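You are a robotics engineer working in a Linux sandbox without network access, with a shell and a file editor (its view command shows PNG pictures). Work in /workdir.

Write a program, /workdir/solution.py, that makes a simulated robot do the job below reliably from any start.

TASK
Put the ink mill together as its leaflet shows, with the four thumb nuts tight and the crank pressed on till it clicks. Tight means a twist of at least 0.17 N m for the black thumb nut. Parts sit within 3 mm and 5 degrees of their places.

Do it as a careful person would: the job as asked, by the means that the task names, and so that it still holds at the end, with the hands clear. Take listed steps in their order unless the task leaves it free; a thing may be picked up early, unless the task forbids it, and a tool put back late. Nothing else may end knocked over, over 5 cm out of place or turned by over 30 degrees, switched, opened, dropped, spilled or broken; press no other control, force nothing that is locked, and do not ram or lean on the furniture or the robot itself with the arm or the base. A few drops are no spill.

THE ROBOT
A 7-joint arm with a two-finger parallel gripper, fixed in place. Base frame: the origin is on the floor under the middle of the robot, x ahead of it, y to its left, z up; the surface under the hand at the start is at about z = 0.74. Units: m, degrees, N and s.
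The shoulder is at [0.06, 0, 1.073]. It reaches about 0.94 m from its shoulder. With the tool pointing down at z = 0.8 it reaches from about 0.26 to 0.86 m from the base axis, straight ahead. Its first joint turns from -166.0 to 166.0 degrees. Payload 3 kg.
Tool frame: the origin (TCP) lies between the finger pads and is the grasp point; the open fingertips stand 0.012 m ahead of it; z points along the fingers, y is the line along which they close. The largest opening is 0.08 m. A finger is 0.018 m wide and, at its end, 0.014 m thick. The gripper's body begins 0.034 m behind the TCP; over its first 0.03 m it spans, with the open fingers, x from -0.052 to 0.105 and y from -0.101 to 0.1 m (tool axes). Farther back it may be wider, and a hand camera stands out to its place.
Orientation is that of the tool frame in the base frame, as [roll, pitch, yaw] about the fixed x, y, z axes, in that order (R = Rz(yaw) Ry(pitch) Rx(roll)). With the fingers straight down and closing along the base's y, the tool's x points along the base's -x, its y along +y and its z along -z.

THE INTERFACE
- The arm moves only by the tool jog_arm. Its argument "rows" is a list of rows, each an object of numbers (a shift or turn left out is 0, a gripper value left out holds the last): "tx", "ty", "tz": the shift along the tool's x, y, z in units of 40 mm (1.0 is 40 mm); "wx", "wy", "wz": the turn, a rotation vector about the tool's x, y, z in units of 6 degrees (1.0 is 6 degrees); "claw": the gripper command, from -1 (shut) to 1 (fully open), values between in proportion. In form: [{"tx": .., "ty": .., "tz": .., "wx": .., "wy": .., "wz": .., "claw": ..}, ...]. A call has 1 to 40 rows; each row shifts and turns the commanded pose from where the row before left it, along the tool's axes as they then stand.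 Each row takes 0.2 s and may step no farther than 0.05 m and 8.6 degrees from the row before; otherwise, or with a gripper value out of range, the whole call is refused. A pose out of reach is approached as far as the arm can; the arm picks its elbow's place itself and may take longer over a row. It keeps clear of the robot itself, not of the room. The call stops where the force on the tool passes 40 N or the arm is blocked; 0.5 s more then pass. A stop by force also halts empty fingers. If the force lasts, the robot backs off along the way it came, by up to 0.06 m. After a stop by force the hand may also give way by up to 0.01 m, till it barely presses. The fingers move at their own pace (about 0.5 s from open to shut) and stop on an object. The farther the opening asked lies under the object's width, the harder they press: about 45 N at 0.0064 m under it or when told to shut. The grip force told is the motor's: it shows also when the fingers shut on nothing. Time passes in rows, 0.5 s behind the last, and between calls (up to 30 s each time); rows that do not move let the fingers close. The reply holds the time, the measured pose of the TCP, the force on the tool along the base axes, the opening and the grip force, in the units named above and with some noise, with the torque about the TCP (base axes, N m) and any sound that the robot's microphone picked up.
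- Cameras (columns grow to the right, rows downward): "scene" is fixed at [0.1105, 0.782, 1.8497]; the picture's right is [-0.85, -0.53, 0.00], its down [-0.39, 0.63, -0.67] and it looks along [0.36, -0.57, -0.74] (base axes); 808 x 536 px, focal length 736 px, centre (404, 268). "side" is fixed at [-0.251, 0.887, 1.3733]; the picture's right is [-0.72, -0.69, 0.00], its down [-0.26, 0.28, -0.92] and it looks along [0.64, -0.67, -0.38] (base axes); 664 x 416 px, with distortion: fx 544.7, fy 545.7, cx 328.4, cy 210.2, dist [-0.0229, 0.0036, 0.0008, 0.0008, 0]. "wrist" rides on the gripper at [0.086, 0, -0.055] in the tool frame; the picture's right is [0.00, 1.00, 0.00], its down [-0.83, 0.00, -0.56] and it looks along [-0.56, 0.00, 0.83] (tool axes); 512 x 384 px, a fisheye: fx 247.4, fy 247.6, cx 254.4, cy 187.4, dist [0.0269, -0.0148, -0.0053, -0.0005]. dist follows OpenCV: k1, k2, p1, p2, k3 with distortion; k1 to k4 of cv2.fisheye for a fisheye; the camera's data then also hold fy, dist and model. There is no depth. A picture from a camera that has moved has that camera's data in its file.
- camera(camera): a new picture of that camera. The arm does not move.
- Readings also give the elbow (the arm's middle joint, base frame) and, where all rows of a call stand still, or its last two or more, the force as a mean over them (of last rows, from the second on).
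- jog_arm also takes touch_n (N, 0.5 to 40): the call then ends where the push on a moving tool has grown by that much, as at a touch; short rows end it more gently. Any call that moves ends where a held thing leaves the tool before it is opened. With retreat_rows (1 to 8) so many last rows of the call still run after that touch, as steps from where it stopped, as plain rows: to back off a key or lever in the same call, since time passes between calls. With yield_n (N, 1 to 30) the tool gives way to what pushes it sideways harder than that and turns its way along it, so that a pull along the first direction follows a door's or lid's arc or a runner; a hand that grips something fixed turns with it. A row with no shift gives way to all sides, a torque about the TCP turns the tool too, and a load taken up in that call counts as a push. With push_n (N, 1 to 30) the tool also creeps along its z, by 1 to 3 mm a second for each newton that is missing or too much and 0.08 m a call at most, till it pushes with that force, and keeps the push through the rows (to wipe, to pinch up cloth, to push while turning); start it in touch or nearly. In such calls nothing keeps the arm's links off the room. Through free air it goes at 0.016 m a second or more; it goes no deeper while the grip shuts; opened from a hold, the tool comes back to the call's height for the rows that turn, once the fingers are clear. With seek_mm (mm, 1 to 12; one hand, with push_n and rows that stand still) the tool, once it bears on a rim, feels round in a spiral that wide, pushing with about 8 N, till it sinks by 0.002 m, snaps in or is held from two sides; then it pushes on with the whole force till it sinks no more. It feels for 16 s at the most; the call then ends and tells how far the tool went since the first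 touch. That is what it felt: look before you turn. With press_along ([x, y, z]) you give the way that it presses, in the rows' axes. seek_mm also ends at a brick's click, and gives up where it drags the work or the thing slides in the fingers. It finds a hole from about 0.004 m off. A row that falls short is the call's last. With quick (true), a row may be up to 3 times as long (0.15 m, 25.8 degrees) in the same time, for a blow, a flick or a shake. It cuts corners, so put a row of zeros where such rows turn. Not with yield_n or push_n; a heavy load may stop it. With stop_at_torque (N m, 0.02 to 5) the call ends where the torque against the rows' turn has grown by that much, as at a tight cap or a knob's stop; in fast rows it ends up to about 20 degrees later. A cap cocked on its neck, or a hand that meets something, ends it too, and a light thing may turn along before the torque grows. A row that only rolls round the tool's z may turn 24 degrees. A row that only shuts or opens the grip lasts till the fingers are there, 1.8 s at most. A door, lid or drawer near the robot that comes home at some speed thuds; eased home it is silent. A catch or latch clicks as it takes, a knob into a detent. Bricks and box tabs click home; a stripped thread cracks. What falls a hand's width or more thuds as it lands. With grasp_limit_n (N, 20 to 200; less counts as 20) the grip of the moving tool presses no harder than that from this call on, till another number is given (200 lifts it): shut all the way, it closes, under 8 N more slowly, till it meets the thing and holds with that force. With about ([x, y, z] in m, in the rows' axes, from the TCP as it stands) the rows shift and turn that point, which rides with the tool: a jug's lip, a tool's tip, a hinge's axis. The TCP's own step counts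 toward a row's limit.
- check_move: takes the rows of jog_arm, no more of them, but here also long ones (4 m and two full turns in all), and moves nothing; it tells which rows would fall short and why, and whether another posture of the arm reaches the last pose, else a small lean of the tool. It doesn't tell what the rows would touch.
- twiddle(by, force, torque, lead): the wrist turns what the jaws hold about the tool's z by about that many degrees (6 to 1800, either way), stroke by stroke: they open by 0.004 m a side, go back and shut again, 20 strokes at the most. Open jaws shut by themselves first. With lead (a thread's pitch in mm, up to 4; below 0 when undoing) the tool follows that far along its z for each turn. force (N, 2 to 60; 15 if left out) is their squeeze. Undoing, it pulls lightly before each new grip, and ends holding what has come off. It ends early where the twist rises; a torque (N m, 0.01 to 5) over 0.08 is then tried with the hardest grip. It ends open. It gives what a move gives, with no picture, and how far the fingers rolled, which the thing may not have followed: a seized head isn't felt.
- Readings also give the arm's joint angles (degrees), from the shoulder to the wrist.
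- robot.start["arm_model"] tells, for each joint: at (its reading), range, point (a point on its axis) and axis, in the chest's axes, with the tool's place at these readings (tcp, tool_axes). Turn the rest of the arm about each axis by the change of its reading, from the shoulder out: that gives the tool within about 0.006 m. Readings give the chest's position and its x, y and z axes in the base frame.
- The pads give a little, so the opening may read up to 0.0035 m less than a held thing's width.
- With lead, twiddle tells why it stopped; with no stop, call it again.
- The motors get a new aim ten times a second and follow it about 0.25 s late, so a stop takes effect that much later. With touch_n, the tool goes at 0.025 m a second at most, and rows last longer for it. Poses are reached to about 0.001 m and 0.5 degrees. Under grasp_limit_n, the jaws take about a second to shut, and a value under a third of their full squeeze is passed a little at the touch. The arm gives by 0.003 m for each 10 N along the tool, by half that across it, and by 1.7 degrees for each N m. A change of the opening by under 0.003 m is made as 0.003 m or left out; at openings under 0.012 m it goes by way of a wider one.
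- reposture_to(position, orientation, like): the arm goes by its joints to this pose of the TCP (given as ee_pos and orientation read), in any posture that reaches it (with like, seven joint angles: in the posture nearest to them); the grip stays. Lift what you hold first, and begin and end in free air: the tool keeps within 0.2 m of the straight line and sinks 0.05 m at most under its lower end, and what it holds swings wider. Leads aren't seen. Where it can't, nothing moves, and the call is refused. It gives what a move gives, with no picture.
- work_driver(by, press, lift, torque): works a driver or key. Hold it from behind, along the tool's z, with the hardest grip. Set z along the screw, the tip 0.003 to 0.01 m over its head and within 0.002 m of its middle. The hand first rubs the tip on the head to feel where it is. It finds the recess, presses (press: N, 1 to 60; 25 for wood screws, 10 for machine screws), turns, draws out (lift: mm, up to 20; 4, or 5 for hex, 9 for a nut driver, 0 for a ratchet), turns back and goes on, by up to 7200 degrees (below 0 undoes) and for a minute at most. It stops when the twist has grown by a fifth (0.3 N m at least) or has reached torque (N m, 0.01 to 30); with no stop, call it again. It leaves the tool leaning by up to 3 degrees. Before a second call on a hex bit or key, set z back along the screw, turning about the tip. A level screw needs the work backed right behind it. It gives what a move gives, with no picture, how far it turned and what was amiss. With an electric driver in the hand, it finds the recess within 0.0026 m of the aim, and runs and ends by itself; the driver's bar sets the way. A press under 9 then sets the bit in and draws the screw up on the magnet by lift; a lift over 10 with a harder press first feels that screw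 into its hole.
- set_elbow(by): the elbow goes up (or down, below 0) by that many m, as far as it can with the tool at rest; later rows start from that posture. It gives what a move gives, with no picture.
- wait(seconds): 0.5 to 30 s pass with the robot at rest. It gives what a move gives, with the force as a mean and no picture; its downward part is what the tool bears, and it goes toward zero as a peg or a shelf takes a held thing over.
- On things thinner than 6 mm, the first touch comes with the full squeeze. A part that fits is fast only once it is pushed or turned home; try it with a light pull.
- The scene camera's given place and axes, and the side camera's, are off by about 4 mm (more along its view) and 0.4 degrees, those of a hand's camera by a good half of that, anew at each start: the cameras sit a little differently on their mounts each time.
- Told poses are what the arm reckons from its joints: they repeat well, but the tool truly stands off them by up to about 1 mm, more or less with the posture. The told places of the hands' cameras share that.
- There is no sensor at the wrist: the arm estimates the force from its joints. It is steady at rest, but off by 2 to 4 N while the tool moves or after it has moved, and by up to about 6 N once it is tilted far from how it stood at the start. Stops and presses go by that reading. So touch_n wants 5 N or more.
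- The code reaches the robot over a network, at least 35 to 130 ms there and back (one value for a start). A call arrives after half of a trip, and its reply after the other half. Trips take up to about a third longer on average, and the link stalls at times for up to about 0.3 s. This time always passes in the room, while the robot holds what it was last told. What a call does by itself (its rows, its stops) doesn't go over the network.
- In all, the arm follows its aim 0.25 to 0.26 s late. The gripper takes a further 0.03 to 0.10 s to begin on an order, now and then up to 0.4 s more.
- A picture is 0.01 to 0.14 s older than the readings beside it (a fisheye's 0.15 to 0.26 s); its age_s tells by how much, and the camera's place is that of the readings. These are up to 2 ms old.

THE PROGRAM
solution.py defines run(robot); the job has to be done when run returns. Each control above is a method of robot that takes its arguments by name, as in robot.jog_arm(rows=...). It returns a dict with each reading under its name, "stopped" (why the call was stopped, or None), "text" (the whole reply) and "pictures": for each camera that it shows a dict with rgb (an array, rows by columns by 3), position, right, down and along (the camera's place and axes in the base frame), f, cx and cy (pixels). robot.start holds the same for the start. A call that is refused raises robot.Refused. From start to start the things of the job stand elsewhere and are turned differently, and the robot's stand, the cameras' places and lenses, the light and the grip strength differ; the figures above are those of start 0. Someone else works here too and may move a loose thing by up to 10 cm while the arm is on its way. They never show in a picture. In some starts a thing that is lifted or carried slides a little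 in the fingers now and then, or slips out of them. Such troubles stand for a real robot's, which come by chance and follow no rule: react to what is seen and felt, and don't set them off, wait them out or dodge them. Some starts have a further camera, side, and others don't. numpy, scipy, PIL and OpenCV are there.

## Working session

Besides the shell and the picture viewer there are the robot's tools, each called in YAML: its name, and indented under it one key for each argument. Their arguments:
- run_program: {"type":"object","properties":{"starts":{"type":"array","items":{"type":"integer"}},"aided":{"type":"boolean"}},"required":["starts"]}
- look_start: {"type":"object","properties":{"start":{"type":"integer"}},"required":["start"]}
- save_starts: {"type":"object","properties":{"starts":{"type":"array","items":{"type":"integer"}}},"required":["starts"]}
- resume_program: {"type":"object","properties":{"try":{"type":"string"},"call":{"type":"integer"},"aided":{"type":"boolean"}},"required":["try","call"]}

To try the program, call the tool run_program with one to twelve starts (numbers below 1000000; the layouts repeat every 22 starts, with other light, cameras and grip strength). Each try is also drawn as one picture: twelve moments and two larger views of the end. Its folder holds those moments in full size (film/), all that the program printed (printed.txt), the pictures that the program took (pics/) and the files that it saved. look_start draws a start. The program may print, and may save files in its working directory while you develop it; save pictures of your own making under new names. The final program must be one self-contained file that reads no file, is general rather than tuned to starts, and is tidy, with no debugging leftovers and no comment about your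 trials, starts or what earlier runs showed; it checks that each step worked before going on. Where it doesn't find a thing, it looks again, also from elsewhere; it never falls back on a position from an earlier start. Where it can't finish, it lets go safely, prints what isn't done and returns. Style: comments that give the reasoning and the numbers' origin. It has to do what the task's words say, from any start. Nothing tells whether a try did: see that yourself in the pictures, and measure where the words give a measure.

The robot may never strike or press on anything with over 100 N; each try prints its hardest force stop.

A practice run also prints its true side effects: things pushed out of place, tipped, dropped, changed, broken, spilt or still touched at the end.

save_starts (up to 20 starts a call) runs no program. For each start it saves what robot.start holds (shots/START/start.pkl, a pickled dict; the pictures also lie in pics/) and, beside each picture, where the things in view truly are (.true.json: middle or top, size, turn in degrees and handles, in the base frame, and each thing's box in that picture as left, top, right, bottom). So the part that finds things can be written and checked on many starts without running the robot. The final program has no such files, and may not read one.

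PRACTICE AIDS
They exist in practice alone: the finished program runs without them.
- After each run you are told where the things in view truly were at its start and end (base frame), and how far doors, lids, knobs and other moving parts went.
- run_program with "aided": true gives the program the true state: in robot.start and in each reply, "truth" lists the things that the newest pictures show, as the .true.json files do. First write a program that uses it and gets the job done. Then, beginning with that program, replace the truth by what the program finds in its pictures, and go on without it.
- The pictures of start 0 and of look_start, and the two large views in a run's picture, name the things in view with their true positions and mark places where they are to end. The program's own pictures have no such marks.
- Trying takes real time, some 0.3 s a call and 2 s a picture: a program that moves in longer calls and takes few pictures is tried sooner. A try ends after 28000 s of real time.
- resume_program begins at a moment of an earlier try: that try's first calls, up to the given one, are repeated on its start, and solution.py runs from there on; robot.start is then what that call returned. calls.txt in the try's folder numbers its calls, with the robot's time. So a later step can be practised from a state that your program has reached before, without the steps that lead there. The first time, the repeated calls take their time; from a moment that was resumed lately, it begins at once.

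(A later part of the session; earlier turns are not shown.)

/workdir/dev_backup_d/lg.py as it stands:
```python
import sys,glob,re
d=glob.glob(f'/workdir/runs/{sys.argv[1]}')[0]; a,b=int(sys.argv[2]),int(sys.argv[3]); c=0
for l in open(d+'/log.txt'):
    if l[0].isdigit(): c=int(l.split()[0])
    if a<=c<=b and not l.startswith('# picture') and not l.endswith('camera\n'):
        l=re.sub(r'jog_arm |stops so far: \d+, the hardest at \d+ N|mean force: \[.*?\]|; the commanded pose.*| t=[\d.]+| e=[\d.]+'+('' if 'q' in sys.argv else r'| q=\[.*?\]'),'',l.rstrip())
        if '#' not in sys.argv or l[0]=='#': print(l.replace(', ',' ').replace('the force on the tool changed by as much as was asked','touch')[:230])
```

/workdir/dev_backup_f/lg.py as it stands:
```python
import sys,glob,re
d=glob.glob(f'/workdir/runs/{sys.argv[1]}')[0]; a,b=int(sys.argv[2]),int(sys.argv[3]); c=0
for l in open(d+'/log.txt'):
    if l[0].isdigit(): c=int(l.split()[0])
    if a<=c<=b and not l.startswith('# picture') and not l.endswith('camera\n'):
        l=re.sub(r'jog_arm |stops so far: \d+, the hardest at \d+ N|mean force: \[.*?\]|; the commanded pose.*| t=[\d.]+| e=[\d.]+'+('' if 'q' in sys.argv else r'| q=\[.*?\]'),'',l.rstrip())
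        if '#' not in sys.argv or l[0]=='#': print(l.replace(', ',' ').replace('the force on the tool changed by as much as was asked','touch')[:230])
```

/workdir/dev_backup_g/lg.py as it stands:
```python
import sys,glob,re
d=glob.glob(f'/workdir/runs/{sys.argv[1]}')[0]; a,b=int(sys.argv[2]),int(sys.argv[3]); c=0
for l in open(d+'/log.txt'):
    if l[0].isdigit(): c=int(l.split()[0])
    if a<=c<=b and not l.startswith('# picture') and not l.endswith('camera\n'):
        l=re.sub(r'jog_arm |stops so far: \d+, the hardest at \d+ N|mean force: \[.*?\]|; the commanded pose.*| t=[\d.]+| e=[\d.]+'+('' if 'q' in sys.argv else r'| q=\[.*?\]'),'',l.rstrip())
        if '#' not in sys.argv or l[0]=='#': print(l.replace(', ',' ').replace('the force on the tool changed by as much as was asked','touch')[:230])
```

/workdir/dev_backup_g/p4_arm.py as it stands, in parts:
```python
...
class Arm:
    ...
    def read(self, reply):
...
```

run_program:
  starts: [100,101,102,103,104,105,108,109,110,111,112,113]

```text
start 100: the program ran to its end; ended at 1442 s after 913 calls; force stops 0; side effects: none; picture: runs/036_start100/film.png
truly, at the start (base frame, m): blue catch dish middle [0.851, -0.298, 0.748], turned -120.0 degrees; brass bearing block middle [0.638, -0.022, 0.751], turned -80.0 degrees; brass bearing block middle [0.428, 0.364, 0.751], turned 128.0 degrees; brass bearing block middle [0.466, 0.235, 0.751], turned -59.0 degrees; brass bearing block middle [0.829, -0.085, 0.751], turned -147.0 degrees; brass bearing block middle [0.586, 0.319, 0.751], turned -85.0 degrees; brass bearing block middle [0.651, 0.217, 0.751], turned 10.0 degrees; white roller middle [0.634, -0.128, 0.764], turned 172.0 degrees; white roller middle [0.756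, -0.145, 0.764], turned 172.0 degrees; grey drive roller middle [0.691, -0.144, 0.764], turned -9.0 degrees; cap bar middle [0.494, 0.131, 0.751], turned -94.0 degrees; cap bar middle [0.642, 0.48, 0.751], turned -55.0 degrees; copper hopper middle [0.709, 0.284, 0.758], turned -86.0 degrees; red gear guard middle [0.618, -0.299, 0.777], turned -95.0 degrees; black thumb nut middle [0.408, 0.184, 0.748], turned 89.0 degrees; black thumb nut middle [0.736, 0.399, 0.748], turned 69.0 degrees
truly, at the end (base frame, m): blue catch dish middle [0.629, 0.081, 0.76], turned 90.0 degrees; brass bearing block middle [0.63, 0.134, 0.797], turned -90.0 degrees; brass bearing block middle [0.63, 0.026, 0.797], turned 90.0 degrees; brass bearing block middle [0.704, 0.026, 0.797], turned -90.0 degrees; brass bearing block middle [0.667, 0.134, 0.797], turned -90.0 degrees; brass bearing block middle [0.667, 0.026, 0.797], turned 90.0 degrees; brass bearing block middle [0.704, 0.134, 0.797], turned -90.0 degrees; white roller middle [0.63, 0.088, 0.802], turned 180.0 degrees; white roller middle [0.704, 0.089, 0.802], turned -180.0 degrees; grey drive roller middle [0.667, 0.081, 0.802], turned 180.0 degrees; cap bar middle [0.667, 0.134, 0.819], turned 90.0 degrees; cap bar middle [0.667, 0.027, 0.819], turned -90.0 degrees; copper hopper middle [0.686, 0.081, 0.839], turned -90.0 degrees; red gear guard middle [0.667, 0.158, 0.79], turned -90.0 degrees; black thumb nut middle [0.601, 0.026, 0.829], turned -36.0 degrees; black thumb nut middle [0.601, 0.134, 0.829], turned 59.0 degrees

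start 101: the program ran to its end; ended at 1543 s after 1018 calls; force stops 0; side effects: none; picture: runs/036_start101/film.png
truly, at the start (base frame, m): blue catch dish middle [0.546, -0.34, 0.748], turned 140.0 degrees; brass bearing block middle [0.506, -0.231, 0.751], turned -7.0 degrees; brass bearing block middle [0.705, 0.161, 0.751], turned 39.0 degrees; brass bearing block middle [0.589, 0.021, 0.751], turned -141.0 degrees; brass bearing block middle [0.575, 0.255, 0.751], turned -35.0 degrees; brass bearing block middle [0.416, 0.233, 0.751], turned -173.0 degrees; brass bearing block middle [0.793, -0.173, 0.751], turned 116.0 degrees; white roller middle [0.668, -0.333, 0.764], turned -167.0 degrees; white roller middle [0.789, -0.305, 0.764], turned -167.0 degrees; grey drive roller middle [0.727, -0.327, 0.764], turned 12.0 degrees; cap bar middle [0.661, 0.065, 0.751], turned -179.0 degrees; cap bar middle [0.457, 0.084, 0.751], turned -99.0 degrees; copper hopper middle [0.783, 0.094, 0.758], turned -86.0 degrees; red gear guard middle [0.797, -0.485, 0.777], turned -123.0 degrees; black thumb nut middle [0.799, -0.074, 0.748], turned -94.0 degrees; black thumb nut middle [0.473, -0.021, 0.748], turned 142.0 degrees
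truly, at the end (base frame, m): blue catch dish middle [0.629, -0.121, 0.76], turned -90.0 degrees; brass bearing block middle [0.704, -0.174, 0.797], turned 90.0 degrees; brass bearing block middle [0.667, -0.174, 0.797], turned -90.0 degrees; brass bearing block middle [0.667, -0.066, 0.797], turned -90.0 degrees; brass bearing block middle [0.704, -0.066, 0.797], turned -90.0 degrees; brass bearing block middle [0.63, -0.174, 0.797], turned 90.0 degrees; brass bearing block middle [0.63, -0.066, 0.797], turned 90.0 degrees; white roller middle [0.705, -0.112, 0.802], turned -180.0 degrees; white roller middle [0.631, -0.113, 0.802], turned 180.0 degrees; grey drive roller middle [0.667, -0.12, 0.802], turned 180.0 degrees; cap bar middle [0.667, -0.065, 0.819], turned -90.0 degrees; cap bar middle [0.668, -0.174, 0.819], turned 89.0 degrees; copper hopper middle [0.686, -0.12, 0.839], turned -90.0 degrees; red gear guard middle [0.667, -0.042, 0.79], turned -90.0 degrees; black thumb nut middle [0.601, -0.066, 0.829], turned 130.0 degrees; black thumb nut middle [0.601, -0.174, 0.829], turned -54.0 degrees

start 102: the program ran to its end; ended at 1384 s after 798 calls; force stops 0; side effects: none; picture: runs/036_start102/film.png
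truly, at the start (base frame, m): blue catch dish middle [0.472, 0.241, 0.748], turned 87.0 degrees; brass bearing block middle [0.393, 0.321, 0.751], turned 164.0 degrees; brass bearing block middle [0.283, 0.675, 0.751], turned 95.0 degrees; brass bearing block middle [0.234, 0.352, 0.751], turned -178.0 degrees; brass bearing block middle [0.258, 0.451, 0.751], turned -4.0 degrees; brass bearing block middle [0.462, 0.763, 0.751], turned 119.0 degrees; brass bearing block middle [0.491, 0.598, 0.751], turned 34.0 degrees; white roller middle [0.69, 0.314, 0.764], turned -145.0 degrees; white roller middle [0.793, 0.384, 0.764], turned -145.0 degrees; grey drive roller middle [0.743, 0.341, 0.764], turned 34.0 degrees; cap bar middle [0.393, 0.608, 0.751], turned 53.0 degrees; cap bar middle [0.418, 0.451, 0.751], turned 36.0 degrees; copper hopper middle [0.39, 0.793, 0.758], turned 58.0 degrees; red gear guard middle [0.762, 0.14, 0.777], turned -34.0 degrees; black thumb nut middle [0.454, 0.516, 0.748], turned -103.0 degrees; black thumb nut middle [0.247, 0.578, 0.748], turned -128.0 degrees
truly, at the end (base frame, m): blue catch dish middle [0.53, 0.432, 0.76], turned -45.0 degrees; brass bearing block middle [0.621, 0.445, 0.797], turned 135.0 degrees; brass bearing block middle [0.518, 0.496, 0.797], turned -45.0 degrees; brass bearing block middle [0.594, 0.419, 0.797], turned 135.0 degrees; brass bearing block middle [0.568, 0.394, 0.797], turned -45.0 degrees; brass bearing block middle [0.492, 0.47, 0.797], turned -45.0 degrees; brass bearing block middle [0.544, 0.522, 0.797], turned 135.0 degrees; white roller middle [0.577, 0.49, 0.802], turned -135.0 degrees; white roller middle [0.525, 0.437, 0.802], turned -135.0 degrees; grey drive roller middle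 [0.556, 0.458, 0.802], turned -135.0 degrees; cap bar middle [0.595, 0.419, 0.819], turned -45.0 degrees; cap bar middle [0.518, 0.496, 0.819], turned -45.0 degrees; copper hopper middle [0.569, 0.47, 0.839], turned -45.0 degrees; red gear guard middle [0.501, 0.513, 0.79], turned -45.0 degrees; black thumb nut middle [0.472, 0.449, 0.829], turned 26.0 degrees; black thumb nut middle [0.641, 0.466, 0.829], turned 31.0 degrees

start 103: the program ran to its end; ended at 1486 s after 950 calls; force stops 0; side effects: none; picture: runs/036_start103/film.png
truly, at the start (base frame, m): blue catch dish middle [0.583, 0.109, 0.748], turned 170.0 degrees; brass bearing block middle [0.595, 0.231, 0.751], turned 36.0 degrees; brass bearing block middle [0.492, 0.245, 0.751], turned 84.0 degrees; brass bearing block middle [0.288, 0.533, 0.751], turned 61.0 degrees; brass bearing block middle [0.572, 0.274, 0.751], turned -1.0 degrees; brass bearing block middle [0.435, 0.525, 0.751], turned 3.0 degrees; brass bearing block middle [0.719, 0.458, 0.751], turned 99.0 degrees; white roller middle [0.704, 0.265, 0.764], turned -125.0 degrees; white roller middle [0.776, 0.365, 0.764], turned -125.0 degrees; grey drive roller middle [0.745, 0.308, 0.764], turned 54.0 degrees; cap bar middle [0.383, 0.502, 0.751], turned 40.0 degrees; cap bar middle [0.469, 0.582, 0.751], turned 59.0 degrees; copper hopper middle [0.506, 0.701, 0.758], turned -48.0 degrees; red gear guard middle [0.927, 0.24, 0.777], turned -14.0 degrees; black thumb nut middle [0.283, 0.68, 0.748], turned -39.0 degrees; black thumb nut middle [0.22, 0.474, 0.748], turned -127.0 degrees
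truly, at the end (base frame, m): blue catch dish middle [0.565, 0.396, 0.76], turned -45.0 degrees; brass bearing block middle [0.579, 0.487, 0.797], turned -45.0 degrees; brass bearing block middle [0.63, 0.384, 0.797], turned 135.0 degrees; brass bearing block middle [0.604, 0.358, 0.797], turned -45.0 degrees; brass bearing block middle [0.553, 0.46, 0.797], turned 135.0 degrees; brass bearing block middle [0.657, 0.41, 0.797], turned -45.0 degrees; brass bearing block middle [0.528, 0.434, 0.797], turned 135.0 degrees; white roller middle [0.612, 0.455, 0.802], turned -135.0 degrees; white roller middle [0.562, 0.401, 0.802], turned -135.0 degrees; grey drive roller middle [0.591, 0.422, 0.802], turned -135.0 degrees; cap bar middle [0.554, 0.46, 0.819], turned 136.0 degrees; cap bar middle [0.63, 0.384, 0.819], turned -45.0 degrees; copper hopper middle [0.605, 0.436, 0.839], turned 135.0 degrees; red gear guard middle [0.537, 0.478, 0.789], turned -45.0 degrees; black thumb nut middle [0.6, 0.507, 0.829], turned 148.0 degrees; black thumb nut middle [0.583, 0.337, 0.829], turned 1.0 degrees

start 104: the program ran to its end; ended at 1467 s after 1053 calls; force stops 0; side effects: none; picture: runs/036_start104/film.png
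truly, at the start (base frame, m): blue catch dish middle [0.047, -0.54, 0.748], turned 174.0 degrees; brass bearing block middle [0.404, -0.688, 0.751], turned -93.0 degrees; brass bearing block middle [0.391, -0.399, 0.751], turned -147.0 degrees; brass bearing block middle [0.701, -0.231, 0.751], turned 134.0 degrees; brass bearing block middle [0.38, -0.247, 0.751], turned -18.0 degrees; brass bearing block middle [0.586, -0.299, 0.751], turned 175.0 degrees; brass bearing block middle [0.556, -0.338, 0.751], turned 72.0 degrees; white roller middle [0.208, -0.665, 0.764], turned 141.0 degrees; white roller middle [0.303, -0.744, 0.764], turned 141.0 degrees; grey drive roller middle [0.248, -0.709, 0.764], turned -40.0 degrees; cap bar middle [0.272, -0.401, 0.751], turned -3.0 degrees; cap bar middle [0.565, -0.396, 0.751], turned -50.0 degrees; copper hopper middle [0.705, -0.463, 0.758], turned -101.0 degrees; red gear guard middle [0.147, -0.838, 0.777], turned -138.0 degrees; black thumb nut middle [0.436, -0.214, 0.748], turned 22.0 degrees; black thumb nut middle [0.483, -0.128, 0.748], turned 139.0 degrees
truly, at the end (base frame, m): blue catch dish middle [0.361, -0.532, 0.76], turned 45.0 degrees; brass bearing block middle [0.399, -0.492, 0.797], turned -135.0 degrees; brass bearing block middle [0.374, -0.621, 0.797], turned -135.0 degrees; brass bearing block middle [0.451, -0.545, 0.797], turned 45.0 degrees; brass bearing block middle [0.348, -0.595, 0.797], turned -135.0 degrees; brass bearing block middle [0.322, -0.569, 0.797], turned -135.0 degrees; brass bearing block middle [0.425, -0.519, 0.797], turned 45.0 degrees; white roller middle [0.419, -0.577, 0.802], turned 135.0 degrees; white roller middle [0.366, -0.525, 0.802], turned 135.0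 degrees; grey drive roller middle [0.387, -0.556, 0.802], turned 135.0 degrees; cap bar middle [0.348, -0.595, 0.819], turned -135.0 degrees; cap bar middle [0.425, -0.519, 0.819], turned 45.0 degrees; copper hopper middle [0.4, -0.57, 0.839], turned -135.0 degrees; red gear guard middle [0.442, -0.501, 0.79], turned -135.0 degrees; black thumb nut middle [0.472, -0.565, 0.829], turned -30.0 degrees; black thumb nut middle [0.302, -0.548, 0.829], turned 51.0 degrees

start 105: the program ran to its end; ended at 1267 s after 842 calls; force stops 0; side effects: none; picture: runs/036_start105/film.png
truly, at the start (base frame, m): blue catch dish middle [0.677, 0.093, 0.748], turned 120.0 degrees; brass bearing block middle [0.488, 0.422, 0.751], turned 105.0 degrees; brass bearing block middle [0.636, 0.178, 0.751], turned -30.0 degrees; brass bearing block middle [0.474, 0.705, 0.751], turned -17.0 degrees; brass bearing block middle [0.303, 0.411, 0.751], turned 38.0 degrees; brass bearing block middle [0.534, 0.233, 0.751], turned 148.0 degrees; brass bearing block middle [0.468, 0.496, 0.751], turned -157.0 degrees; white roller middle [0.754, 0.229, 0.764], turned -126.0 degrees; white roller middle [0.829, 0.328, 0.764], turned -126.0 degrees; grey drive roller middle [0.796, 0.272, 0.764], turned 53.0 degrees; cap bar middle [0.45, 0.771, 0.751], turned 114.0 degrees; cap bar middle [0.387, 0.563, 0.751], turned -32.0 degrees; copper hopper middle [0.568, 0.569, 0.758], turned 80.0 degrees; red gear guard middle [0.926, 0.191, 0.777], turned -21.0 degrees; black thumb nut middle [0.275, 0.615, 0.748], turned 110.0 degrees; black thumb nut middle [0.456, 0.641, 0.748], turned 47.0 degrees
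truly, at the end (base frame, m): blue catch dish middle [0.601, 0.361, 0.76], turned -45.0 degrees; brass bearing block middle [0.563, 0.399, 0.797], turned 135.0 degrees; brass bearing block middle [0.615, 0.452, 0.797], turned -45.0 degrees; brass bearing block middle [0.589, 0.425, 0.797], turned -45.0 degrees; brass bearing block middle [0.665, 0.349, 0.797], turned -45.0 degrees; brass bearing block middle [0.639, 0.322, 0.797], turned 135.0 degrees; brass bearing block middle [0.692, 0.375, 0.797], turned 134.0 degrees; white roller middle [0.648, 0.42, 0.802], turned -135.0 degrees; white roller middle [0.596, 0.366, 0.802], turned -135.0 degrees; grey drive roller middle [0.627, 0.387, 0.802], turned -135.0 degrees; cap bar middle [0.589, 0.425, 0.819], turned 136.0 degrees; cap bar middle [0.665, 0.348, 0.819], turned 135.0 degrees; copper hopper middle [0.64, 0.4, 0.839], turned 135.0 degrees; red gear guard middle [0.572, 0.442, 0.79], turned -45.0 degrees; black thumb nut middle [0.712, 0.395, 0.829], turned -59.0 degrees; black thumb nut middle [0.636, 0.472, 0.829], turned -35.0 degrees

start 108: the program ran to its end; ended at 1693 s after 900 calls; force stops 0; side effects: none; picture: runs/036_start108/film.png
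truly, at the start (base frame, m): blue catch dish middle [0.455, -0.162, 0.748], turned 142.0 degrees; brass bearing block middle [0.555, -0.274, 0.751], turned 18.0 degrees; brass bearing block middle [0.81, -0.241, 0.751], turned 72.0 degrees; brass bearing block middle [0.383, -0.008, 0.751], turned -143.0 degrees; brass bearing block middle [0.542, -0.173, 0.751], turned -100.0 degrees; brass bearing block middle [0.564, 0.226, 0.751], turned 45.0 degrees; brass bearing block middle [0.636, 0.033, 0.751], turned -151.0 degrees; white roller middle [0.659, -0.416, 0.764], turned -180.0 degrees; white roller middle [0.783, -0.417, 0.764], turned -180.0 degrees; grey drive roller middle [0.719, -0.424, 0.764], turned -1.0 degrees; cap bar middle [0.688, -0.028, 0.751], turned 1.0 degrees; cap bar middle [0.721, -0.003, 0.751], turned -1.0 degrees; copper hopper middle [0.772, 0.021, 0.758], turned -93.0 degrees; red gear guard middle [0.627, -0.597, 0.777], turned -101.0 degrees; black thumb nut middle [0.507, 0.013, 0.748], turned 176.0 degrees; black thumb nut middle [0.741, 0.128, 0.748], turned 164.0 degrees
truly, at the end (base frame, m): blue catch dish middle [0.63, -0.22, 0.76], turned 90.0 degrees; brass bearing block middle [0.667, -0.166, 0.797], turned 90.0 degrees; brass bearing block middle [0.667, -0.274, 0.797], turned 90.0 degrees; brass bearing block middle [0.704, -0.274, 0.797], turned 90.0 degrees; brass bearing block middle [0.63, -0.274, 0.797], turned -90.0 degrees; brass bearing block middle [0.704, -0.166, 0.797], turned 90.0 degrees; brass bearing block middle [0.63, -0.166, 0.797], turned 90.0 degrees; white roller middle [0.704, -0.212, 0.802], turned -180.0 degrees; white roller middle [0.63, -0.213, 0.802], turned 180.0 degrees; grey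 drive roller middle [0.667, -0.219, 0.802], turned -180.0 degrees; cap bar middle [0.667, -0.166, 0.819], turned 90.0 degrees; cap bar middle [0.667, -0.274, 0.819], turned -90.0 degrees; copper hopper middle [0.685, -0.22, 0.839], turned -90.0 degrees; red gear guard middle [0.667, -0.142, 0.79], turned -90.0 degrees; black thumb nut middle [0.733, -0.166, 0.829], turned 72.0 degrees; black thumb nut middle [0.733, -0.274, 0.829], turned -177.0 degrees

start 109: the program ran to its end; ended at 1382 s after 835 calls; force stops 0; side effects: none; picture: runs/036_start109/film.png
truly, at the start (base frame, m): blue catch dish middle [0.419, -0.277, 0.748], turned -112.0 degrees; brass bearing block middle [0.848, 0.081, 0.751], turned 57.0 degrees; brass bearing block middle [0.786, -0.292, 0.751], turned 160.0 degrees; brass bearing block middle [0.69, 0.153, 0.751], turned -169.0 degrees; brass bearing block middle [0.517, -0.076, 0.751], turned 14.0 degrees; brass bearing block middle [0.424, 0.066, 0.751], turned -131.0 degrees; brass bearing block middle [0.563, -0.049, 0.751], turned 67.0 degrees; white roller middle [0.631, -0.421, 0.764], turned -179.0 degrees; white roller middle [0.755, -0.419, 0.764], turned -179.0 degrees; grey drive roller middle [0.691, -0.428, 0.764], turned 0.0 degrees; cap bar middle [0.496, -0.176, 0.751], turned 94.0 degrees; cap bar middle [0.658, -0.012, 0.751], turned -44.0 degrees; copper hopper middle [0.788, 0.002, 0.758], turned -90.0 degrees; red gear guard middle [0.701, -0.605, 0.777], turned -65.0 degrees; black thumb nut middle [0.652, 0.162, 0.748], turned 177.0 degrees; black thumb nut middle [0.543, -0.226, 0.748], turned -101.0 degrees
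truly, at the end (base frame, m): blue catch dish middle [0.63, -0.221, 0.76], turned -91.0 degrees; brass bearing block middle [0.704, -0.166, 0.797], turned -90.0 degrees; brass bearing block middle [0.667, -0.166, 0.797], turned -90.0 degrees; brass bearing block middle [0.667, -0.274, 0.797], turned -90.0 degrees; brass bearing block middle [0.63, -0.274, 0.797], turned -90.0 degrees; brass bearing block middle [0.704, -0.274, 0.797], turned -90.0 degrees; white roller middle [0.705, -0.212, 0.802], turned 180.0 degrees; white roller middle [0.63, -0.213, 0.802], turned 180.0 degrees; grey drive roller middle [0.668, -0.219, 0.802], turned 0.0 degrees; cap bar middle [0.667, -0.166, 0.819], turned 89.0 degrees; cap bar middle [0.668, -0.274, 0.819], turned -91.0 degrees; copper hopper middle [0.686, -0.22, 0.839], turned -90.0 degrees; red gear guard middle [0.667, -0.142, 0.789], turned -90.0 degrees; black thumb nut middle [0.601, -0.274, 0.829], turned 47.0 degrees; black thumb nut middle [0.601, -0.166, 0.829], turned -139.0 degrees; black thumb nut middle [0.733, -0.274, 0.829], turned -20.0 degrees

start 110: the program ran to its end; ended at 1831 s after 1386 calls; force stops 0; side effects: none; picture: runs/036_start110/film.png
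truly, at the start (base frame, m): blue catch dish middle [0.429, -0.026, 0.748], turned 94.0 degrees; brass bearing block middle [0.57, 0.304, 0.751], turned 136.0 degrees; brass bearing block middle [0.548, 0.218, 0.751], turned -97.0 degrees; brass bearing block middle [0.805, 0.072, 0.751], turned -39.0 degrees; brass bearing block middle [0.804, -0.085, 0.751], turned -58.0 degrees; brass bearing block middle [0.712, 0.382, 0.751], turned 174.0 degrees; brass bearing block middle [0.503, 0.331, 0.751], turned -12.0 degrees; white roller middle [0.679, -0.223, 0.764], turned 180.0 degrees; white roller middle [0.803, -0.225, 0.764], turned 180.0 degrees; grey drive roller middle [0.739, -0.232, 0.764], turned -1.0 degrees; cap bar middle [0.432, 0.198, 0.751], turned 50.0 degrees; cap bar middle [0.763, 0.221, 0.751], turned -35.0 degrees; copper hopper middle [0.905, 0.253, 0.758], turned 4.0 degrees; red gear guard middle [0.706, -0.366, 0.777], turned -92.0 degrees; black thumb nut middle [0.612, 0.143, 0.748], turned -144.0 degrees; black thumb nut middle [0.803, 0.342, 0.748], turned -76.0 degrees
truly, at the end (base frame, m): blue catch dish middle [0.63, -0.02, 0.76], turned -91.0 degrees; brass bearing block middle [0.63, -0.074, 0.797], turned 90.0 degrees; brass bearing block middle [0.704, -0.074, 0.797], turned 90.0 degrees; brass bearing block middle [0.63, 0.034, 0.797], turned -90.0 degrees; brass bearing block middle [0.667, 0.035, 0.797], turned -90.0 degrees; brass bearing block middle [0.704, 0.035, 0.797], turned 90.0 degrees; brass bearing block middle [0.667, -0.074, 0.797], turned -90.0 degrees; white roller middle [0.705, -0.011, 0.802], turned -180.0 degrees; white roller middle [0.631, -0.012, 0.802], turned -180.0 degrees; grey drive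 roller middle [0.667, -0.019, 0.802], turned -180.0 degrees; cap bar middle [0.666, -0.074, 0.819], turned -90.0 degrees; cap bar middle [0.667, 0.035, 0.819], turned 90.0 degrees; copper hopper middle [0.686, -0.019, 0.839], turned 89.0 degrees; red gear guard middle [0.667, 0.059, 0.79], turned -90.0 degrees; black thumb nut middle [0.601, -0.074, 0.829], turned 125.0 degrees; black thumb nut middle [0.601, 0.034, 0.829], turned -56.0 degrees
A thumb nut may not be tight.

start 111: the program ran to its end; ended at 1389 s after 828 calls; force stops 0; side effects: none; picture: runs/036_start111/film.png
truly, at the start (base frame, m): blue catch dish middle [0.586, -0.326, 0.748], turned -108.0 degrees; brass bearing block middle [0.764, 0.345, 0.751], turned -3.0 degrees; brass bearing block middle [0.571, -0.168, 0.751], turned 139.0 degrees; brass bearing block middle [0.589, 0.049, 0.751], turned 119.0 degrees; brass bearing block middle [0.71, -0.179, 0.751], turned -44.0 degrees; brass bearing block middle [0.855, 0.04, 0.751], turned -168.0 degrees; brass bearing block middle [0.711, 0.081, 0.751], turned 91.0 degrees; white roller middle [0.724, -0.295, 0.764], turned -170.0 degrees; white roller middle [0.847, -0.274, 0.764], turned -170.0 degrees; grey drive roller middle [0.784, -0.293, 0.764], turned 9.0 degrees; cap bar middle [0.448, 0.292, 0.751], turned 9.0 degrees; cap bar middle [0.591, -0.06, 0.751], turned -16.0 degrees; copper hopper middle [0.866, 0.254, 0.758], turned 129.0 degrees; red gear guard middle [0.786, -0.449, 0.777], turned -113.0 degrees; black thumb nut middle [0.458, 0.121, 0.748], turned -157.0 degrees; black thumb nut middle [0.666, 0.356, 0.748], turned -89.0 degrees
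truly, at the end (base frame, m): blue catch dish middle [0.679, -0.069, 0.76], turned 90.0 degrees; brass bearing block middle [0.717, -0.124, 0.797], turned -90.0 degrees; brass bearing block middle [0.754, -0.124, 0.797], turned 90.0 degrees; brass bearing block middle [0.68, -0.124, 0.797], turned 90.0 degrees; brass bearing block middle [0.68, -0.016, 0.797], turned 90.0 degrees; brass bearing block middle [0.754, -0.015, 0.797], turned -90.0 degrees; white roller middle [0.754, -0.061, 0.802], turned -180.0 degrees; white roller middle [0.68, -0.062, 0.802], turned 180.0 degrees; grey drive roller middle [0.717, -0.069, 0.802], turned -180.0 degrees; cap bar middle [0.716, -0.016, 0.819], turned -90.0 degrees; cap bar middle [0.716, -0.123, 0.819], turned 90.0 degrees; copper hopper middle [0.735, -0.069, 0.839], turned 90.0 degrees; red gear guard middle [0.717, 0.008, 0.79], turned -90.0 degrees; black thumb nut middle [0.651, -0.016, 0.829], turned 137.0 degrees; black thumb nut middle [0.783, -0.124, 0.829], turned 143.0 degrees; black thumb nut middle [0.783, -0.016, 0.829], turned 48.0 degrees

start 112: the program ran to its end; ended at 1478 s after 911 calls; force stops 0; side effects: none; picture: runs/036_start112/film.png
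truly, at the start (base frame, m): blue catch dish middle [0.518, -0.132, 0.748], turned -166.0 degrees; brass bearing block middle [0.533, 0.005, 0.751], turned 39.0 degrees; brass bearing block middle [0.629, 0.434, 0.751], turned -175.0 degrees; brass bearing block middle [0.649, 0.498, 0.751], turned 91.0 degrees; brass bearing block middle [0.653, 0.254, 0.751], turned 59.0 degrees; brass bearing block middle [0.699, 0.292, 0.751], turned -78.0 degrees; brass bearing block middle [0.513, 0.247, 0.751], turned -177.0 degrees; white roller middle [0.673, -0.132, 0.764], turned -170.0 degrees; white roller middle [0.796, -0.112, 0.764], turned -170.0 degrees; grey drive roller middle [0.733, -0.13, 0.764], turned 9.0 degrees; cap bar middle [0.391, 0.273, 0.751], turned 43.0 degrees; cap bar middle [0.814, 0.396, 0.751], turned 141.0 degrees; copper hopper middle [0.788, 0.126, 0.758], turned 76.0 degrees; red gear guard middle [0.713, -0.245, 0.777], turned -88.0 degrees; black thumb nut middle [0.581, 0.37, 0.748], turned 64.0 degrees; black thumb nut middle [0.614, 0.208, 0.748], turned 11.0 degrees
truly, at the end (base frame, m): blue catch dish middle [0.629, 0.08, 0.76], turned -90.0 degrees; brass bearing block middle [0.704, 0.134, 0.797], turned 90.0 degrees; brass bearing block middle [0.667, 0.134, 0.797], turned 90.0 degrees; brass bearing block middle [0.63, 0.134, 0.797], turned -90.0 degrees; brass bearing block middle [0.63, 0.026, 0.797], turned -90.0 degrees; brass bearing block middle [0.704, 0.026, 0.797], turned -90.0 degrees; brass bearing block middle [0.667, 0.026, 0.797], turned 90.0 degrees; white roller middle [0.705, 0.089, 0.802], turned -180.0 degrees; white roller middle [0.63, 0.088, 0.802], turned 180.0 degrees; grey drive roller middle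 [0.667, 0.081, 0.802], turned -180.0 degrees; cap bar middle [0.667, 0.026, 0.819], turned 90.0 degrees; cap bar middle [0.666, 0.135, 0.819], turned -90.0 degrees; copper hopper middle [0.685, 0.08, 0.839], turned -90.0 degrees; red gear guard middle [0.667, 0.158, 0.789], turned -90.0 degrees; black thumb nut middle [0.601, 0.026, 0.829], turned -66.0 degrees; black thumb nut middle [0.601, 0.134, 0.829], turned 119.0 degrees

start 113: the program ran to its end; ended at 1370 s after 824 calls; force stops 0; side effects: none; picture: runs/036_start113/film.png
truly, at the start (base frame, m): blue catch dish middle [0.432, -0.414, 0.748], turned -43.0 degrees; brass bearing block middle [0.533, 0.023, 0.751], turned 41.0 degrees; brass bearing block middle [0.666, 0.084, 0.751], turned -31.0 degrees; brass bearing block middle [0.486, 0.181, 0.751], turned -54.0 degrees; brass bearing block middle [0.548, -0.199, 0.751], turned 159.0 degrees; brass bearing block middle [0.713, -0.267, 0.751], turned -72.0 degrees; brass bearing block middle [0.589, 0.231, 0.751], turned -137.0 degrees; white roller middle [0.6, -0.361, 0.764], turned 159.0 degrees; white roller middle [0.715, -0.406, 0.764], turned 159.0 degrees; grey drive roller middle [0.652, -0.39, 0.764], turned -22.0 degrees; cap bar middle [0.493, -0.191, 0.751], turned 166.0 degrees; cap bar middle [0.759, 0.032, 0.751], turned -2.0 degrees; copper hopper middle [0.47, -0.059, 0.758], turned -19.0 degrees; red gear guard middle [0.69, -0.559, 0.777], turned -123.0 degrees; black thumb nut middle [0.736, 0.193, 0.748], turned 130.0 degrees; black thumb nut middle [0.608, 0.036, 0.748], turned -3.0 degrees
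truly, at the end (base frame, m): blue catch dish middle [0.63, -0.171, 0.76], turned 90.0 degrees; brass bearing block middle [0.667, -0.224, 0.797], turned -90.0 degrees; brass bearing block middle [0.704, -0.116, 0.797], turned -90.0 degrees; brass bearing block middle [0.63, -0.224, 0.797], turned -90.0 degrees; brass bearing block middle [0.667, -0.116, 0.797], turned -90.0 degrees; brass bearing block middle [0.704, -0.224, 0.797], turned -90.0 degrees; white roller middle [0.63, -0.164, 0.802], turned 180.0 degrees; white roller middle [0.705, -0.162, 0.802], turned -180.0 degrees; grey drive roller middle [0.666, -0.169, 0.802], turned -180.0 degrees; cap bar middle [0.667, -0.224, 0.819], turned -90.0 degrees; cap bar middle [0.667, -0.116, 0.819], turned 90.0 degrees; copper hopper middle [0.686, -0.17, 0.839], turned -90.0 degrees; red gear guard middle [0.667, -0.092, 0.789], turned -90.0 degrees; black thumb nut middle [0.733, -0.224, 0.829], turned 58.0 degrees; black thumb nut middle [0.733, -0.116, 0.829], turned 25.0 degrees; black thumb nut middle [0.601, -0.116, 0.829], turned -115.0 degrees
```

```bash
cd /workdir/dev && cat > tw.py <<'E'
import glob,re,sys,numpy as np
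for d in sorted(glob.glob(f'/workdir/runs/{sys.argv[1]}_start*')):
    L=open(d+'/log.txt').read().split('\n'); row=[]; g=0; z=0; cur=None
    for l in L:
        if l.startswith('# ======== step') and l.split()[3] in('12','13','14','15'): cur=[]; row.append(cur)
        m=re.match(r'(\d+) jog_arm .*p=\[(.*?)\].* w=([\d.]+) g=([\d.]+)',l)
        if m: g1=float(m[4]); z1=eval(m[2])[2]
        if l.startswith('# twists 0 '): cur.append('%.2f'%(float(l.split()[3])-idle)); g=g1; cur.z=0 if False else None
        elif l.startswith('# twists'): idle=float(l.split()[3])
        if 'DRAWN' in l: cur.append('nan')
    print(d[14:],'g=%.0f'%g,' | '.join(' '.join(c) for c in row))
E
sed -i 's/; cur.z=0 if False else None//' tw.py; python tw.py 036; python tw.py 032; python tw.py 030;  python tw.py 029
```

```text
036_start100 g=42 -0.03 0.20 | 0.31 | 0.31 | 0.34
036_start101 g=38 -0.01 0.14 0.22 | 0.24 | 0.01 0.19 | -0.04 0.19
036_start102 g=38 0.21 | 0.23 | 0.24 | 0.22
036_start103 g=29 0.22 | -0.02 0.22 | 0.22 | 0.15 0.16 0.20
036_start104 g=39 0.28 | 0.31 | 0.25 | -0.03 0.01 0.02 0.01 0.04 0.01 0.19
036_start105 g=30 0.20 | -0.01 0.25 | 0.20 | 0.20
036_start108 g=39 0.29 | 0.26 | 0.37 | 0.32
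036_start109 g=30 0.29 | 0.22 | 0.24 | 0.26
036_start110 g=40 0.23 | 0.28 | -0.02 0.01 0.03 -0.00 0.02 0.06 0.03 0.03 0.02 -0.03 0.01 0.02 | 0.11 0.25
036_start111 g=33 0.24 | 0.23 | 0.14 0.19 | 0.18
036_start112 g=44 0.25 | 0.31 | 0.04 0.20 | 0.27
036_start113 g=29 0.19 | -0.02 0.18 | 0.17 | 0.23
032_start106 g=43 0.20 | -0.02 0.26 | 0.27 | 0.31
032_start107 g=38 0.28 | 0.19 | 0.24 | 0.00 0.03 0.20
032_start89 g=45 0.06 0.31 | 0.33 | 0.03 0.26 | -0.01 0.33
032_start90 g=36 0.21 | 0.13 0.29 | 0.14 0.24 | 0.23
032_start91 g=42 0.27 | 0.24 | 0.23 | 0.20
032_start92 g=33 0.15 0.26 | 0.21 | 0.08 0.22 | 0.21
032_start93 g=33 0.31 | 0.21 | 0.04 0.22 | 0.22
032_start95 g=33 0.19 | 0.19 | 0.27 | 0.23
032_start96 g=28 0.18 | 0.19 | 0.20 | 0.25
032_start97 g=38 0.35 | 0.28 | 0.25 | 0.15 0.24
032_start98 g=31 0.06 0.34 | 0.18 | 0.23 | 0.11 0.18
032_start99 g=40 0.24 | 0.23 | 0.26 | 0.26
030_start78 g=28 0.26 | 0.15 0.23 | 0.12 0.18 | 0.18
030_start79 g=44 0.34 | 0.31 | 0.33 | 0.28
030_start80 g=36 0.24 | 0.28 | 0.27 | 0.18
030_start81 g=42 0.24 | 0.34 | 0.30 | 0.04 0.35
030_start82 g=35 0.23 | 0.07 0.24 | 0.23 | 0.13 0.15 0.13 0.24
030_start83 g=34 0.22 | 0.18 | 0.16 0.22 | 0.19
030_start84 g=42 0.26 | 0.28 | 0.31 | 0.28
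030_start85 g=35 0.19 | 0.25 | 0.24 | 
030_start86 g=37 0.31 | 0.13 0.24 | -0.02 0.32 | 0.14 0.31
030_start87 g=38 0.29 | 0.22 | 0.21 | 0.31
030_start88 g=41 0.20 | 0.27 | 0.26 | 0.07 0.27
030_start94 g=36 0.18 | 0.22 | 0.17 0.18 | 0.21
029_start66 g=30 0.23 | 0.22 | 0.15 0.16 0.17 0.15 0.22 | 0.18
029_start67 g=38 0.25 | 0.25 | 0.20 | 0.25
029_start68 g=29 0.19 | 0.25 | 0.28 | 0.18
029_start69 g=39 0.18 | 0.18 | 0.29 | 0.21
029_start70 g=34 0.17 | 0.17 0.19 | 0.17 | 0.23
029_start71 g=30 0.22 | 0.19 | 0.09 0.12 0.26 | 0.09 0.25
029_start72 g=36 0.22 | 0.18 | 0.21 | 0.06 0.20
029_start73 g=35 0.20 | 0.20 | 0.14 0.24 | 0.17
029_start74 g=32 0.15 0.29 | 0.18 | 0.27 | 0.16 0.19
029_start75 g=39 0.20 | 0.18 | 0.22 | 0.22
029_start76 g=41 0.25 | 0.10 0.32 | 0.22 | 0.08 0.23
029_start77 g=38 0.23 | 0.26 | 0.26 | 0.35
```

```bash
cd /workdir/dev && python lg.py 036_start110 0 1400 '#' | grep "twists\|step 1[2-6]" | cut -c1-170; python rep.py 036 | cut -c1-200 | head -60
```

```text
# ======== step 12 call 230 cpu 77
# twists 0.0294 0.0139 [-0.11 0.12 0 0.08 -0.04 -0.12 0.02 -0.02 0.07 0.04 0.01 0.03 0.01 0.02 -0.02 0.08 -0.07 0.15 0.11 -0.05]
# twists 0 0.246 [0.12 0.16 0.08 -0.03 0.12 0.11 0.03 0.34 0.16 0.36 0.29 0.51 0.36 0.17 0.24 0.11 0.3 0.43 0.2 0.2]
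# ======== step 13 call 344 cpu 80.3
# twists 0.0294 0.0102 [0.04 0.02 0.07 -0.12 0.11 -0.01 -0.01 0.01 0.01 -0.04 0.04 0.1 -0.06 0.05 -0.1 0.02 -0.01 0.02 0.06 -0.03]
# twists 0 0.29 [-0.02 0.02 0.07 0.22 0.22 0.28 0.27 0.61 0.41 0.25 0.09 -0.02 0.45 0.27 0.56 0.42 0.26 0.13 0.09 0.35]
# ======== step 14 call 462 cpu 83.3
# twists 0.0294 0.00668 [-0.05 0 0.05 0.12 0.04 0.1 0.07 -0.06 0.05 0.12 -0.05 -0.02 -0.07 0.03 -0.04 -0.02 0.01 0.04 -0.08 -0.01]
# twists 0 -0.0162 [-0.05 0.01 -0.03 -0.07 0.01 0.14 0.05 0.06 -0.03 -0.13 -0.02 -0.09 -0.03 0.04 0.04 -0.04 0.05 -0.09 -0.08 -0.14]
# twists 0.0294 -0.00926 [-0 -0.08 -0.08 0.07 -0 0.1 -0.11 0.03 0.07 -0.05 -0 -0.1 -0.08 -0.03 0.01 -0.05 -0.01 0.15 -0.06 -0.01]
# twists 0 0.00447 [-0.1 0.08 -0.1 -0.02 -0.06 -0.03 -0.02 0.06 0.05 0.01 0 0.06 -0.01 0.08 -0.07 0.06 0.05 0.05 -0.03 -0.13]
# twists 0.0294 -0.00449 [0.03 -0.06 0.02 -0.06 0.06 -0.08 -0.04 -0.05 -0.03 -0.13 -0.03 -0.07 0.07 0.04 -0.04 0.1 -0.06 0.01 0.02 0.16]
# twists 0 0.024 [-0.03 -0.03 -0 -0.13 0.07 0.03 0.05 -0.11 0.04 -0.04 -0.02 0.13 0.06 0.16 -0.03 0.06 -0.02 -0.08 0.08 -0]
# twists 0.0294 0.00604 [0.03 0.1 -0.04 -0.01 -0.09 0.06 0.04 -0.1 -0.1 0.07 -0 0.06 -0 -0.11 0.04 0.08 0.08 0.03 0.12 -0.08]
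# twists 0 0.00259 [-0.11 0.05 -0.1 0.03 -0.03 -0.05 -0.04 0.14 0.11 0.04 0 -0.02 0.01 -0.01 -0.13 -0.01 -0.08 0.03 0.05 0.02]
# twists 0.0294 -0.016 [0.03 -0.06 0.01 -0.09 -0.06 0.05 0.01 -0.13 -0.01 0.09 -0.19 -0.06 0.03 0.07 -0.07 0.1 0.12 -0.02 -0.13 -0.05]
# twists 0 0.00444 [0.06 0.04 -0.17 0.05 0.09 0.13 0.03 -0.06 -0.14 0.02 -0.01 -0.14 0.11 0 0.05 0.06 -0.08 -0.02 0.04 -0.01]
# twists 0.0294 -0.00843 [-0.02 0 -0.03 -0.02 -0.06 0.04 0.01 0.05 -0.04 -0.01 -0.05 -0 0.05 -0.03 0.03 0.06 -0.09 -0 -0.04 -0.05]
# twists 0 0.0471 [0.03 0.01 0.06 0.03 0.04 0.04 -0.04 0.1 0.09 0.15 0.03 0.22 0.09 -0.03 0.07 -0.02 0.03 -0.04 0.01 0.01]
# twists 0.0294 0.00218 [0.02 0.04 -0 0.02 0.01 -0.15 -0.12 0.09 -0.03 0.02 0.04 0.12 0.03 0.02 -0.01 -0.04 -0.03 0.01 -0.02 0.1]
# twists 0 0.0365 [0.03 0.07 -0.07 -0.03 -0.02 0.05 0.08 0.07 -0.03 -0.07 0.06 -0.07 0.14 0.14 0.11 0.04 0.02 0.06 0.02 -0.01]
# twists 0.0294 0.0148 [0.02 0.08 0.02 0.11 -0.08 0.18 0.08 -0.05 -0.02 0 0.03 -0.07 0.02 -0.01 0.09 0.05 -0.11 0.01 0.08 0.04]
# twists 0 0.0459 [0.08 -0.01 0.02 -0.08 0.07 -0.08 0.1 -0 0.12 -0.05 0.08 0.05 0.05 0.05 0.14 0.06 0.03 0.03 0.03 0.06]
# twists 0.0294 0.018 [0.01 0.07 -0.04 -0.04 0.13 0.05 -0.06 0.01 0.07 0.07 -0.03 -0.04 0.04 0.09 -0.02 -0.01 -0.09 -0.01 0.06 0.03]
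# twists 0 0.0344 [0.08 -0.06 0.09 -0.04 0.13 0.03 -0 -0.04 -0.11 0.13 0.16 0.05 0.02 0.01 -0.04 0.05 0.15 0.04 0.06 -0.08]
# twists 0.0294 0.0406 [-0.01 -0.05 0.1 0.05 0.02 0.05 -0.01 -0.1 0.01 0.07 0.04 0.11 0.01 0.18 0.15 0.1 0.03 -0.03 -0.04 0.06]
# twists 0 0.00641 [-0.01 -0.02 0.02 0.05 0.03 0.04 0.01 -0.03 -0.05 0.01 -0.03 -0.07 0.15 0 -0.01 0.13 0.08 -0.13 0.02 -0.04]
# twists 0.0294 0.0218 [0.06 -0 -0.12 0 -0.08 0 -0.04 0.01 0.17 0.04 0.11 -0.09 -0.04 0.1 0.1 0.07 -0.06 -0.03 0.04 0.05]
# twists 0 0.0271 [-0.01 0.08 -0.05 -0.1 0.07 -0.1 0.05 0.11 0.02 0.11 0.12 -0.02 0.07 -0.01 -0.04 0.07 0 0.01 -0.01 -0.02]
# twists 0.0294 0.0144 [-0.03 0.05 -0.01 0.01 0.03 0.01 0.03 0 0.05 -0.04 0.07 0.04 -0.11 0.04 0.01 -0.03 0.04 0.12 0.14 -0.17]
# twists 0 0.0369 [0.05 0.02 -0.16 -0.06 -0.11 0.05 0.02 0.06 0.06 0.03 0.02 0.05 0.07 0.05 0.05 0.09 0.05 0.07 0.01 0.02]
# ======== step 15 call 1133 cpu 87.5
# twists 0.0294 0.027 [0.13 0.08 0.03 0.09 0.09 0.03 0.01 0.02 0.11 0.07 -0.05 -0.01 0.02 0.04 0.08 -0.01 -0.08 0.01 0.2 -0.1]
# twists 0 0.139 [0.02 0.15 0.07 -0.06 -0.02 -0.14 0.01 0.05 0.06 0.03 0.15 0.19 0.13 0.24 0.17 0.15 0.16 0.36 0.35 0.33]
# twists 0.0294 0.011 [-0.03 -0.03 0.05 -0.02 0.1 0 0.19 0.01 -0.1 0.17 0.02 0.03 0.07 -0.03 -0.07 -0.04 0.05 -0.05 -0.06 -0.11]
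# twists 0 0.263 [0.4 0.38 0.32 0.18 0.21 0.11 0.38 0.3 0.32 0.2 0.14 -0.03 0.27 0.36 0.39 0.41 0.23 0.2 0.45 0.27]
# ======== step 16 call 1299 cpu 91.9
== 036_start100 step 18 calls 913 t 1441.8  cal0.721 12:-0.03 12:0.20 13:0.31 14:0.31 15:0.34 
   0/33 take 6.13 False 0.0025 0.017 [0.838 -23.3 0.76 -2.43 -19.9 -6.98] skew 3.11e-15 [6.96 38.3 19.1]
   0/38 or slid 0.601 0.906 [0.6 0.1 0.7 | 0.6 -0.5 0.5] SLID
   0/40 or slid 0.671 0.835 [3.2 -0.3 -2.7 | 0.8 1.6 0.9] SLID
   0/48 studied dish 0.609 0 [-3.33e-10 6.41e-11 1]
   2/88 or slid 0.575 0.873 [1.2 0.3 1.0 | 0.1 -0.2 0.7] SLID
   5/131 take 2.77 True 0.0148 0.035 [0.774 -6.5 0.755 0 -0 114] skew 15 [1.66e-09 1.11e-13 15]
   5/136 or slid 0.639 0.975 [1.0 0.3 1.2 | 0.1 -0.1 0.8] SLID
   6/156 take 5.97 False 0.0258 0.04 [0.578 -2.16 0.755 9.78 2.07 -78.1] skew 3.87e-16 [-2.67 1.39e-09 15.1]
   6/172 studied bearing block 0.859 0 [3.38e-13 4.04e-11 1]
   18/908: heard: snap / stopped in row 5: it sank and bears again, or is held from two sides
== 036_start101 step 18 calls 1018 t 1543.0  cal0.754 12:-0.01 12:0.14 12:0.22 13:0.24 14:0.01 14:0.19 15:-0.04 15:0.19 
   0/37 or slid 0.709 0.911 [-1.7 0.4 0.6 | -0.3 -0.2 -0.4] SLID
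   9/183 in hand 0.0556 0.592 [-0.0 0.4 0.4 | 0.0 0.0 -0.1]
   11/219 studied cap bar 0.786 0 [3.32e-10 -1.81e-10 1]
   11/226 in hand 0.0132 0.522 [-0.1 0.3 -0.3 | -0.0 0.1 0.0]
   11/228 in hand 0.0132 0.584 [0.3 -0.0 -0.6 | -0.0 0.4 -0.1]
   11/237 seated 0.738 2.68 (0.305 0.959) [0.1 0.2 2.7 | -0.5 -0.0 -0.2] PROUD
   15/738 MISS the hand can't get at it
   15/740 found thumb nut 0.881 [0.132 0.0461 -6.55e-05] 0
   15/744 studied thumb nut 0.876 0 [-2.45e-11 1.89e-11 1]
   15/744 TROUBLE the hand can't get at it
   15/754 take 8.95 False 0.0234 0.039 [0.742 -5.56 0.761 -11.4 -5.72 -25.1] skew 8 [2.52 2.78e-14 21.3]
   15/761 or slid 0.771 0.891 [-0.2 0.1 0.4 | -0.8 -1.5 0.1] SLID
   15/768 studied thumb nut 0.892 0.256 [-0.00446 -0.000233 1]
   17/965 take 5.73 False 0.0158 0.03 [0.819 -33.3 0.811 -0.0509 -10 -0.292] skew 2.16e-15 [-48.7 -7.97e-09 81.1]
   ... 15
== 036_start102 step 18 calls 798 t 1383.5  cal0.839 12:0.21 13:0.23 14:0.24 15:0.22 
   4/101 found thumb nut 0.974 [-0.132 0.304 -0.000527] 0
   4/101 found thumb nut 0.943 [-0.123 0.375 -0.000588] 0
   4/101 found cap bar 0.821 [-0.00872 0.222 5.15e-05] 0
   4/101 found bearing block 0.812 [0.148 0.282 -0.000172] 0
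   4/101 found bearing block 0.758 [-0.039 0.346 -0.000441] 0
   4/101 found hopper 0.73 [0.119 0.354 -4.87e-05] 0
   6/152 take 4.07 True 0.0148 0.036 [0.858 62.2 0.764 2.92 -25.2 149] skew 16 [-5.13 1.11e-13 24.2]
   6/157 or slid 0.808 0.945 [-0.4 -0.1 0.1 | 0.7 -2.4 0.0] SLID
   6/166 studied bearing block 0.904 0.574 [0.00563 0.00829 1]
   15/616 take 7.08 False 0.0234 0.037 [0.648 52.5 0.757 -18.5 7.65 67.5] skew 2.48e-15 [-5.76 -1.79e-10 15.8]
   15/630 studied thumb nut 0.949 0.121 [-0.00138 -0.0016 1]
   18/793: heard: snap / stopped in row 5: it sank and bears again, or is held from two sides
== 036_start103 step 18 calls 950 t 1486.0  cal0.792 12:0.22 13:-0.02 13:0.22 14:0.22 15:0.15 15:0.16 15:0.20 
   6/121 take 3.54 True 0.0148 0.032 [0.8 35 0.759 -11.6 -5.35 -27] skew 8 [2.6 0 19.3]
   13/342: heard: thud / stopped in row 16: the held thing left the tool
   13/342 MISS it slipped out of the fingers
   13/344 found thumb nut 0.955 [0.0483 0.271 0.0115] 90
   13/348 studied thumb nut 0.888 90 [1.03e-14 1 4.04e-11]
   13/348 TROUBLE it slipped out of the fingers
   15/640 take 8.61 False 0.0234 0.037 [0.741 61.1 0.757 -26.1 -14.8 -60.4] skew 5.3e-16 [-11.1 0 12.4]
   15/654 studied thumb nut 0.915 0.283 [-0.00483 0.001 1]
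   17/898 take 8.37 False 0.0158 0.037 [0.87 11.9 0.809 18.7 -28 59.3] skew 16 [-18.7 0 91.6]
   18/937 in hand 0.0173 0.586 [-0.4 -0.0 0.3 | -0.2 0.1 -0.2]
   18/939 or slid 0.383 0.662 [0.6 0.2 -1.2 | -3.4 -0.3 0.7] SLID
   18/945: heard: snap / stopped in row 5: it sank and bears again, or is held from two sides
== 036_start104 step 18 calls 1053 t 1466.8  cal0.706 12:0.28 13:0.31 14:0.25 15:-0.03 15:0.01 15:0.02 15:0.01 15:0.04 15:0.01 15:0.19 
   6/129 take 5.41 True 0.0148 0.044 [0.768 -63.6 0.761 10.4 6 30] skew 32.1 [0.844 -8.33e-14 21.4]
   6/134 or slid 0.296 0.818 [6.1 -0.7 -0.7 | -0.5 -5.3 -1.6] SLID
   6/136 or slid 0.616 0.904 [1.0 0.2 1.2 | 0.2 -7.3 1.4] SLID
   16/1006 or slid 0.382 0.892 [0.0 0.0 4.3 | -0.2 -0.1 -0.1] SLID
   17/1026 or slid 0.475 0.914 [-3.0 -0.7 2.4 | 0.2 -0.1 -0.1] SLID
   18/1042 or slid 0.565 0.692 [1.7 -0.6 -1.7 | -1.1 -1.2 -1.5] SLID
```

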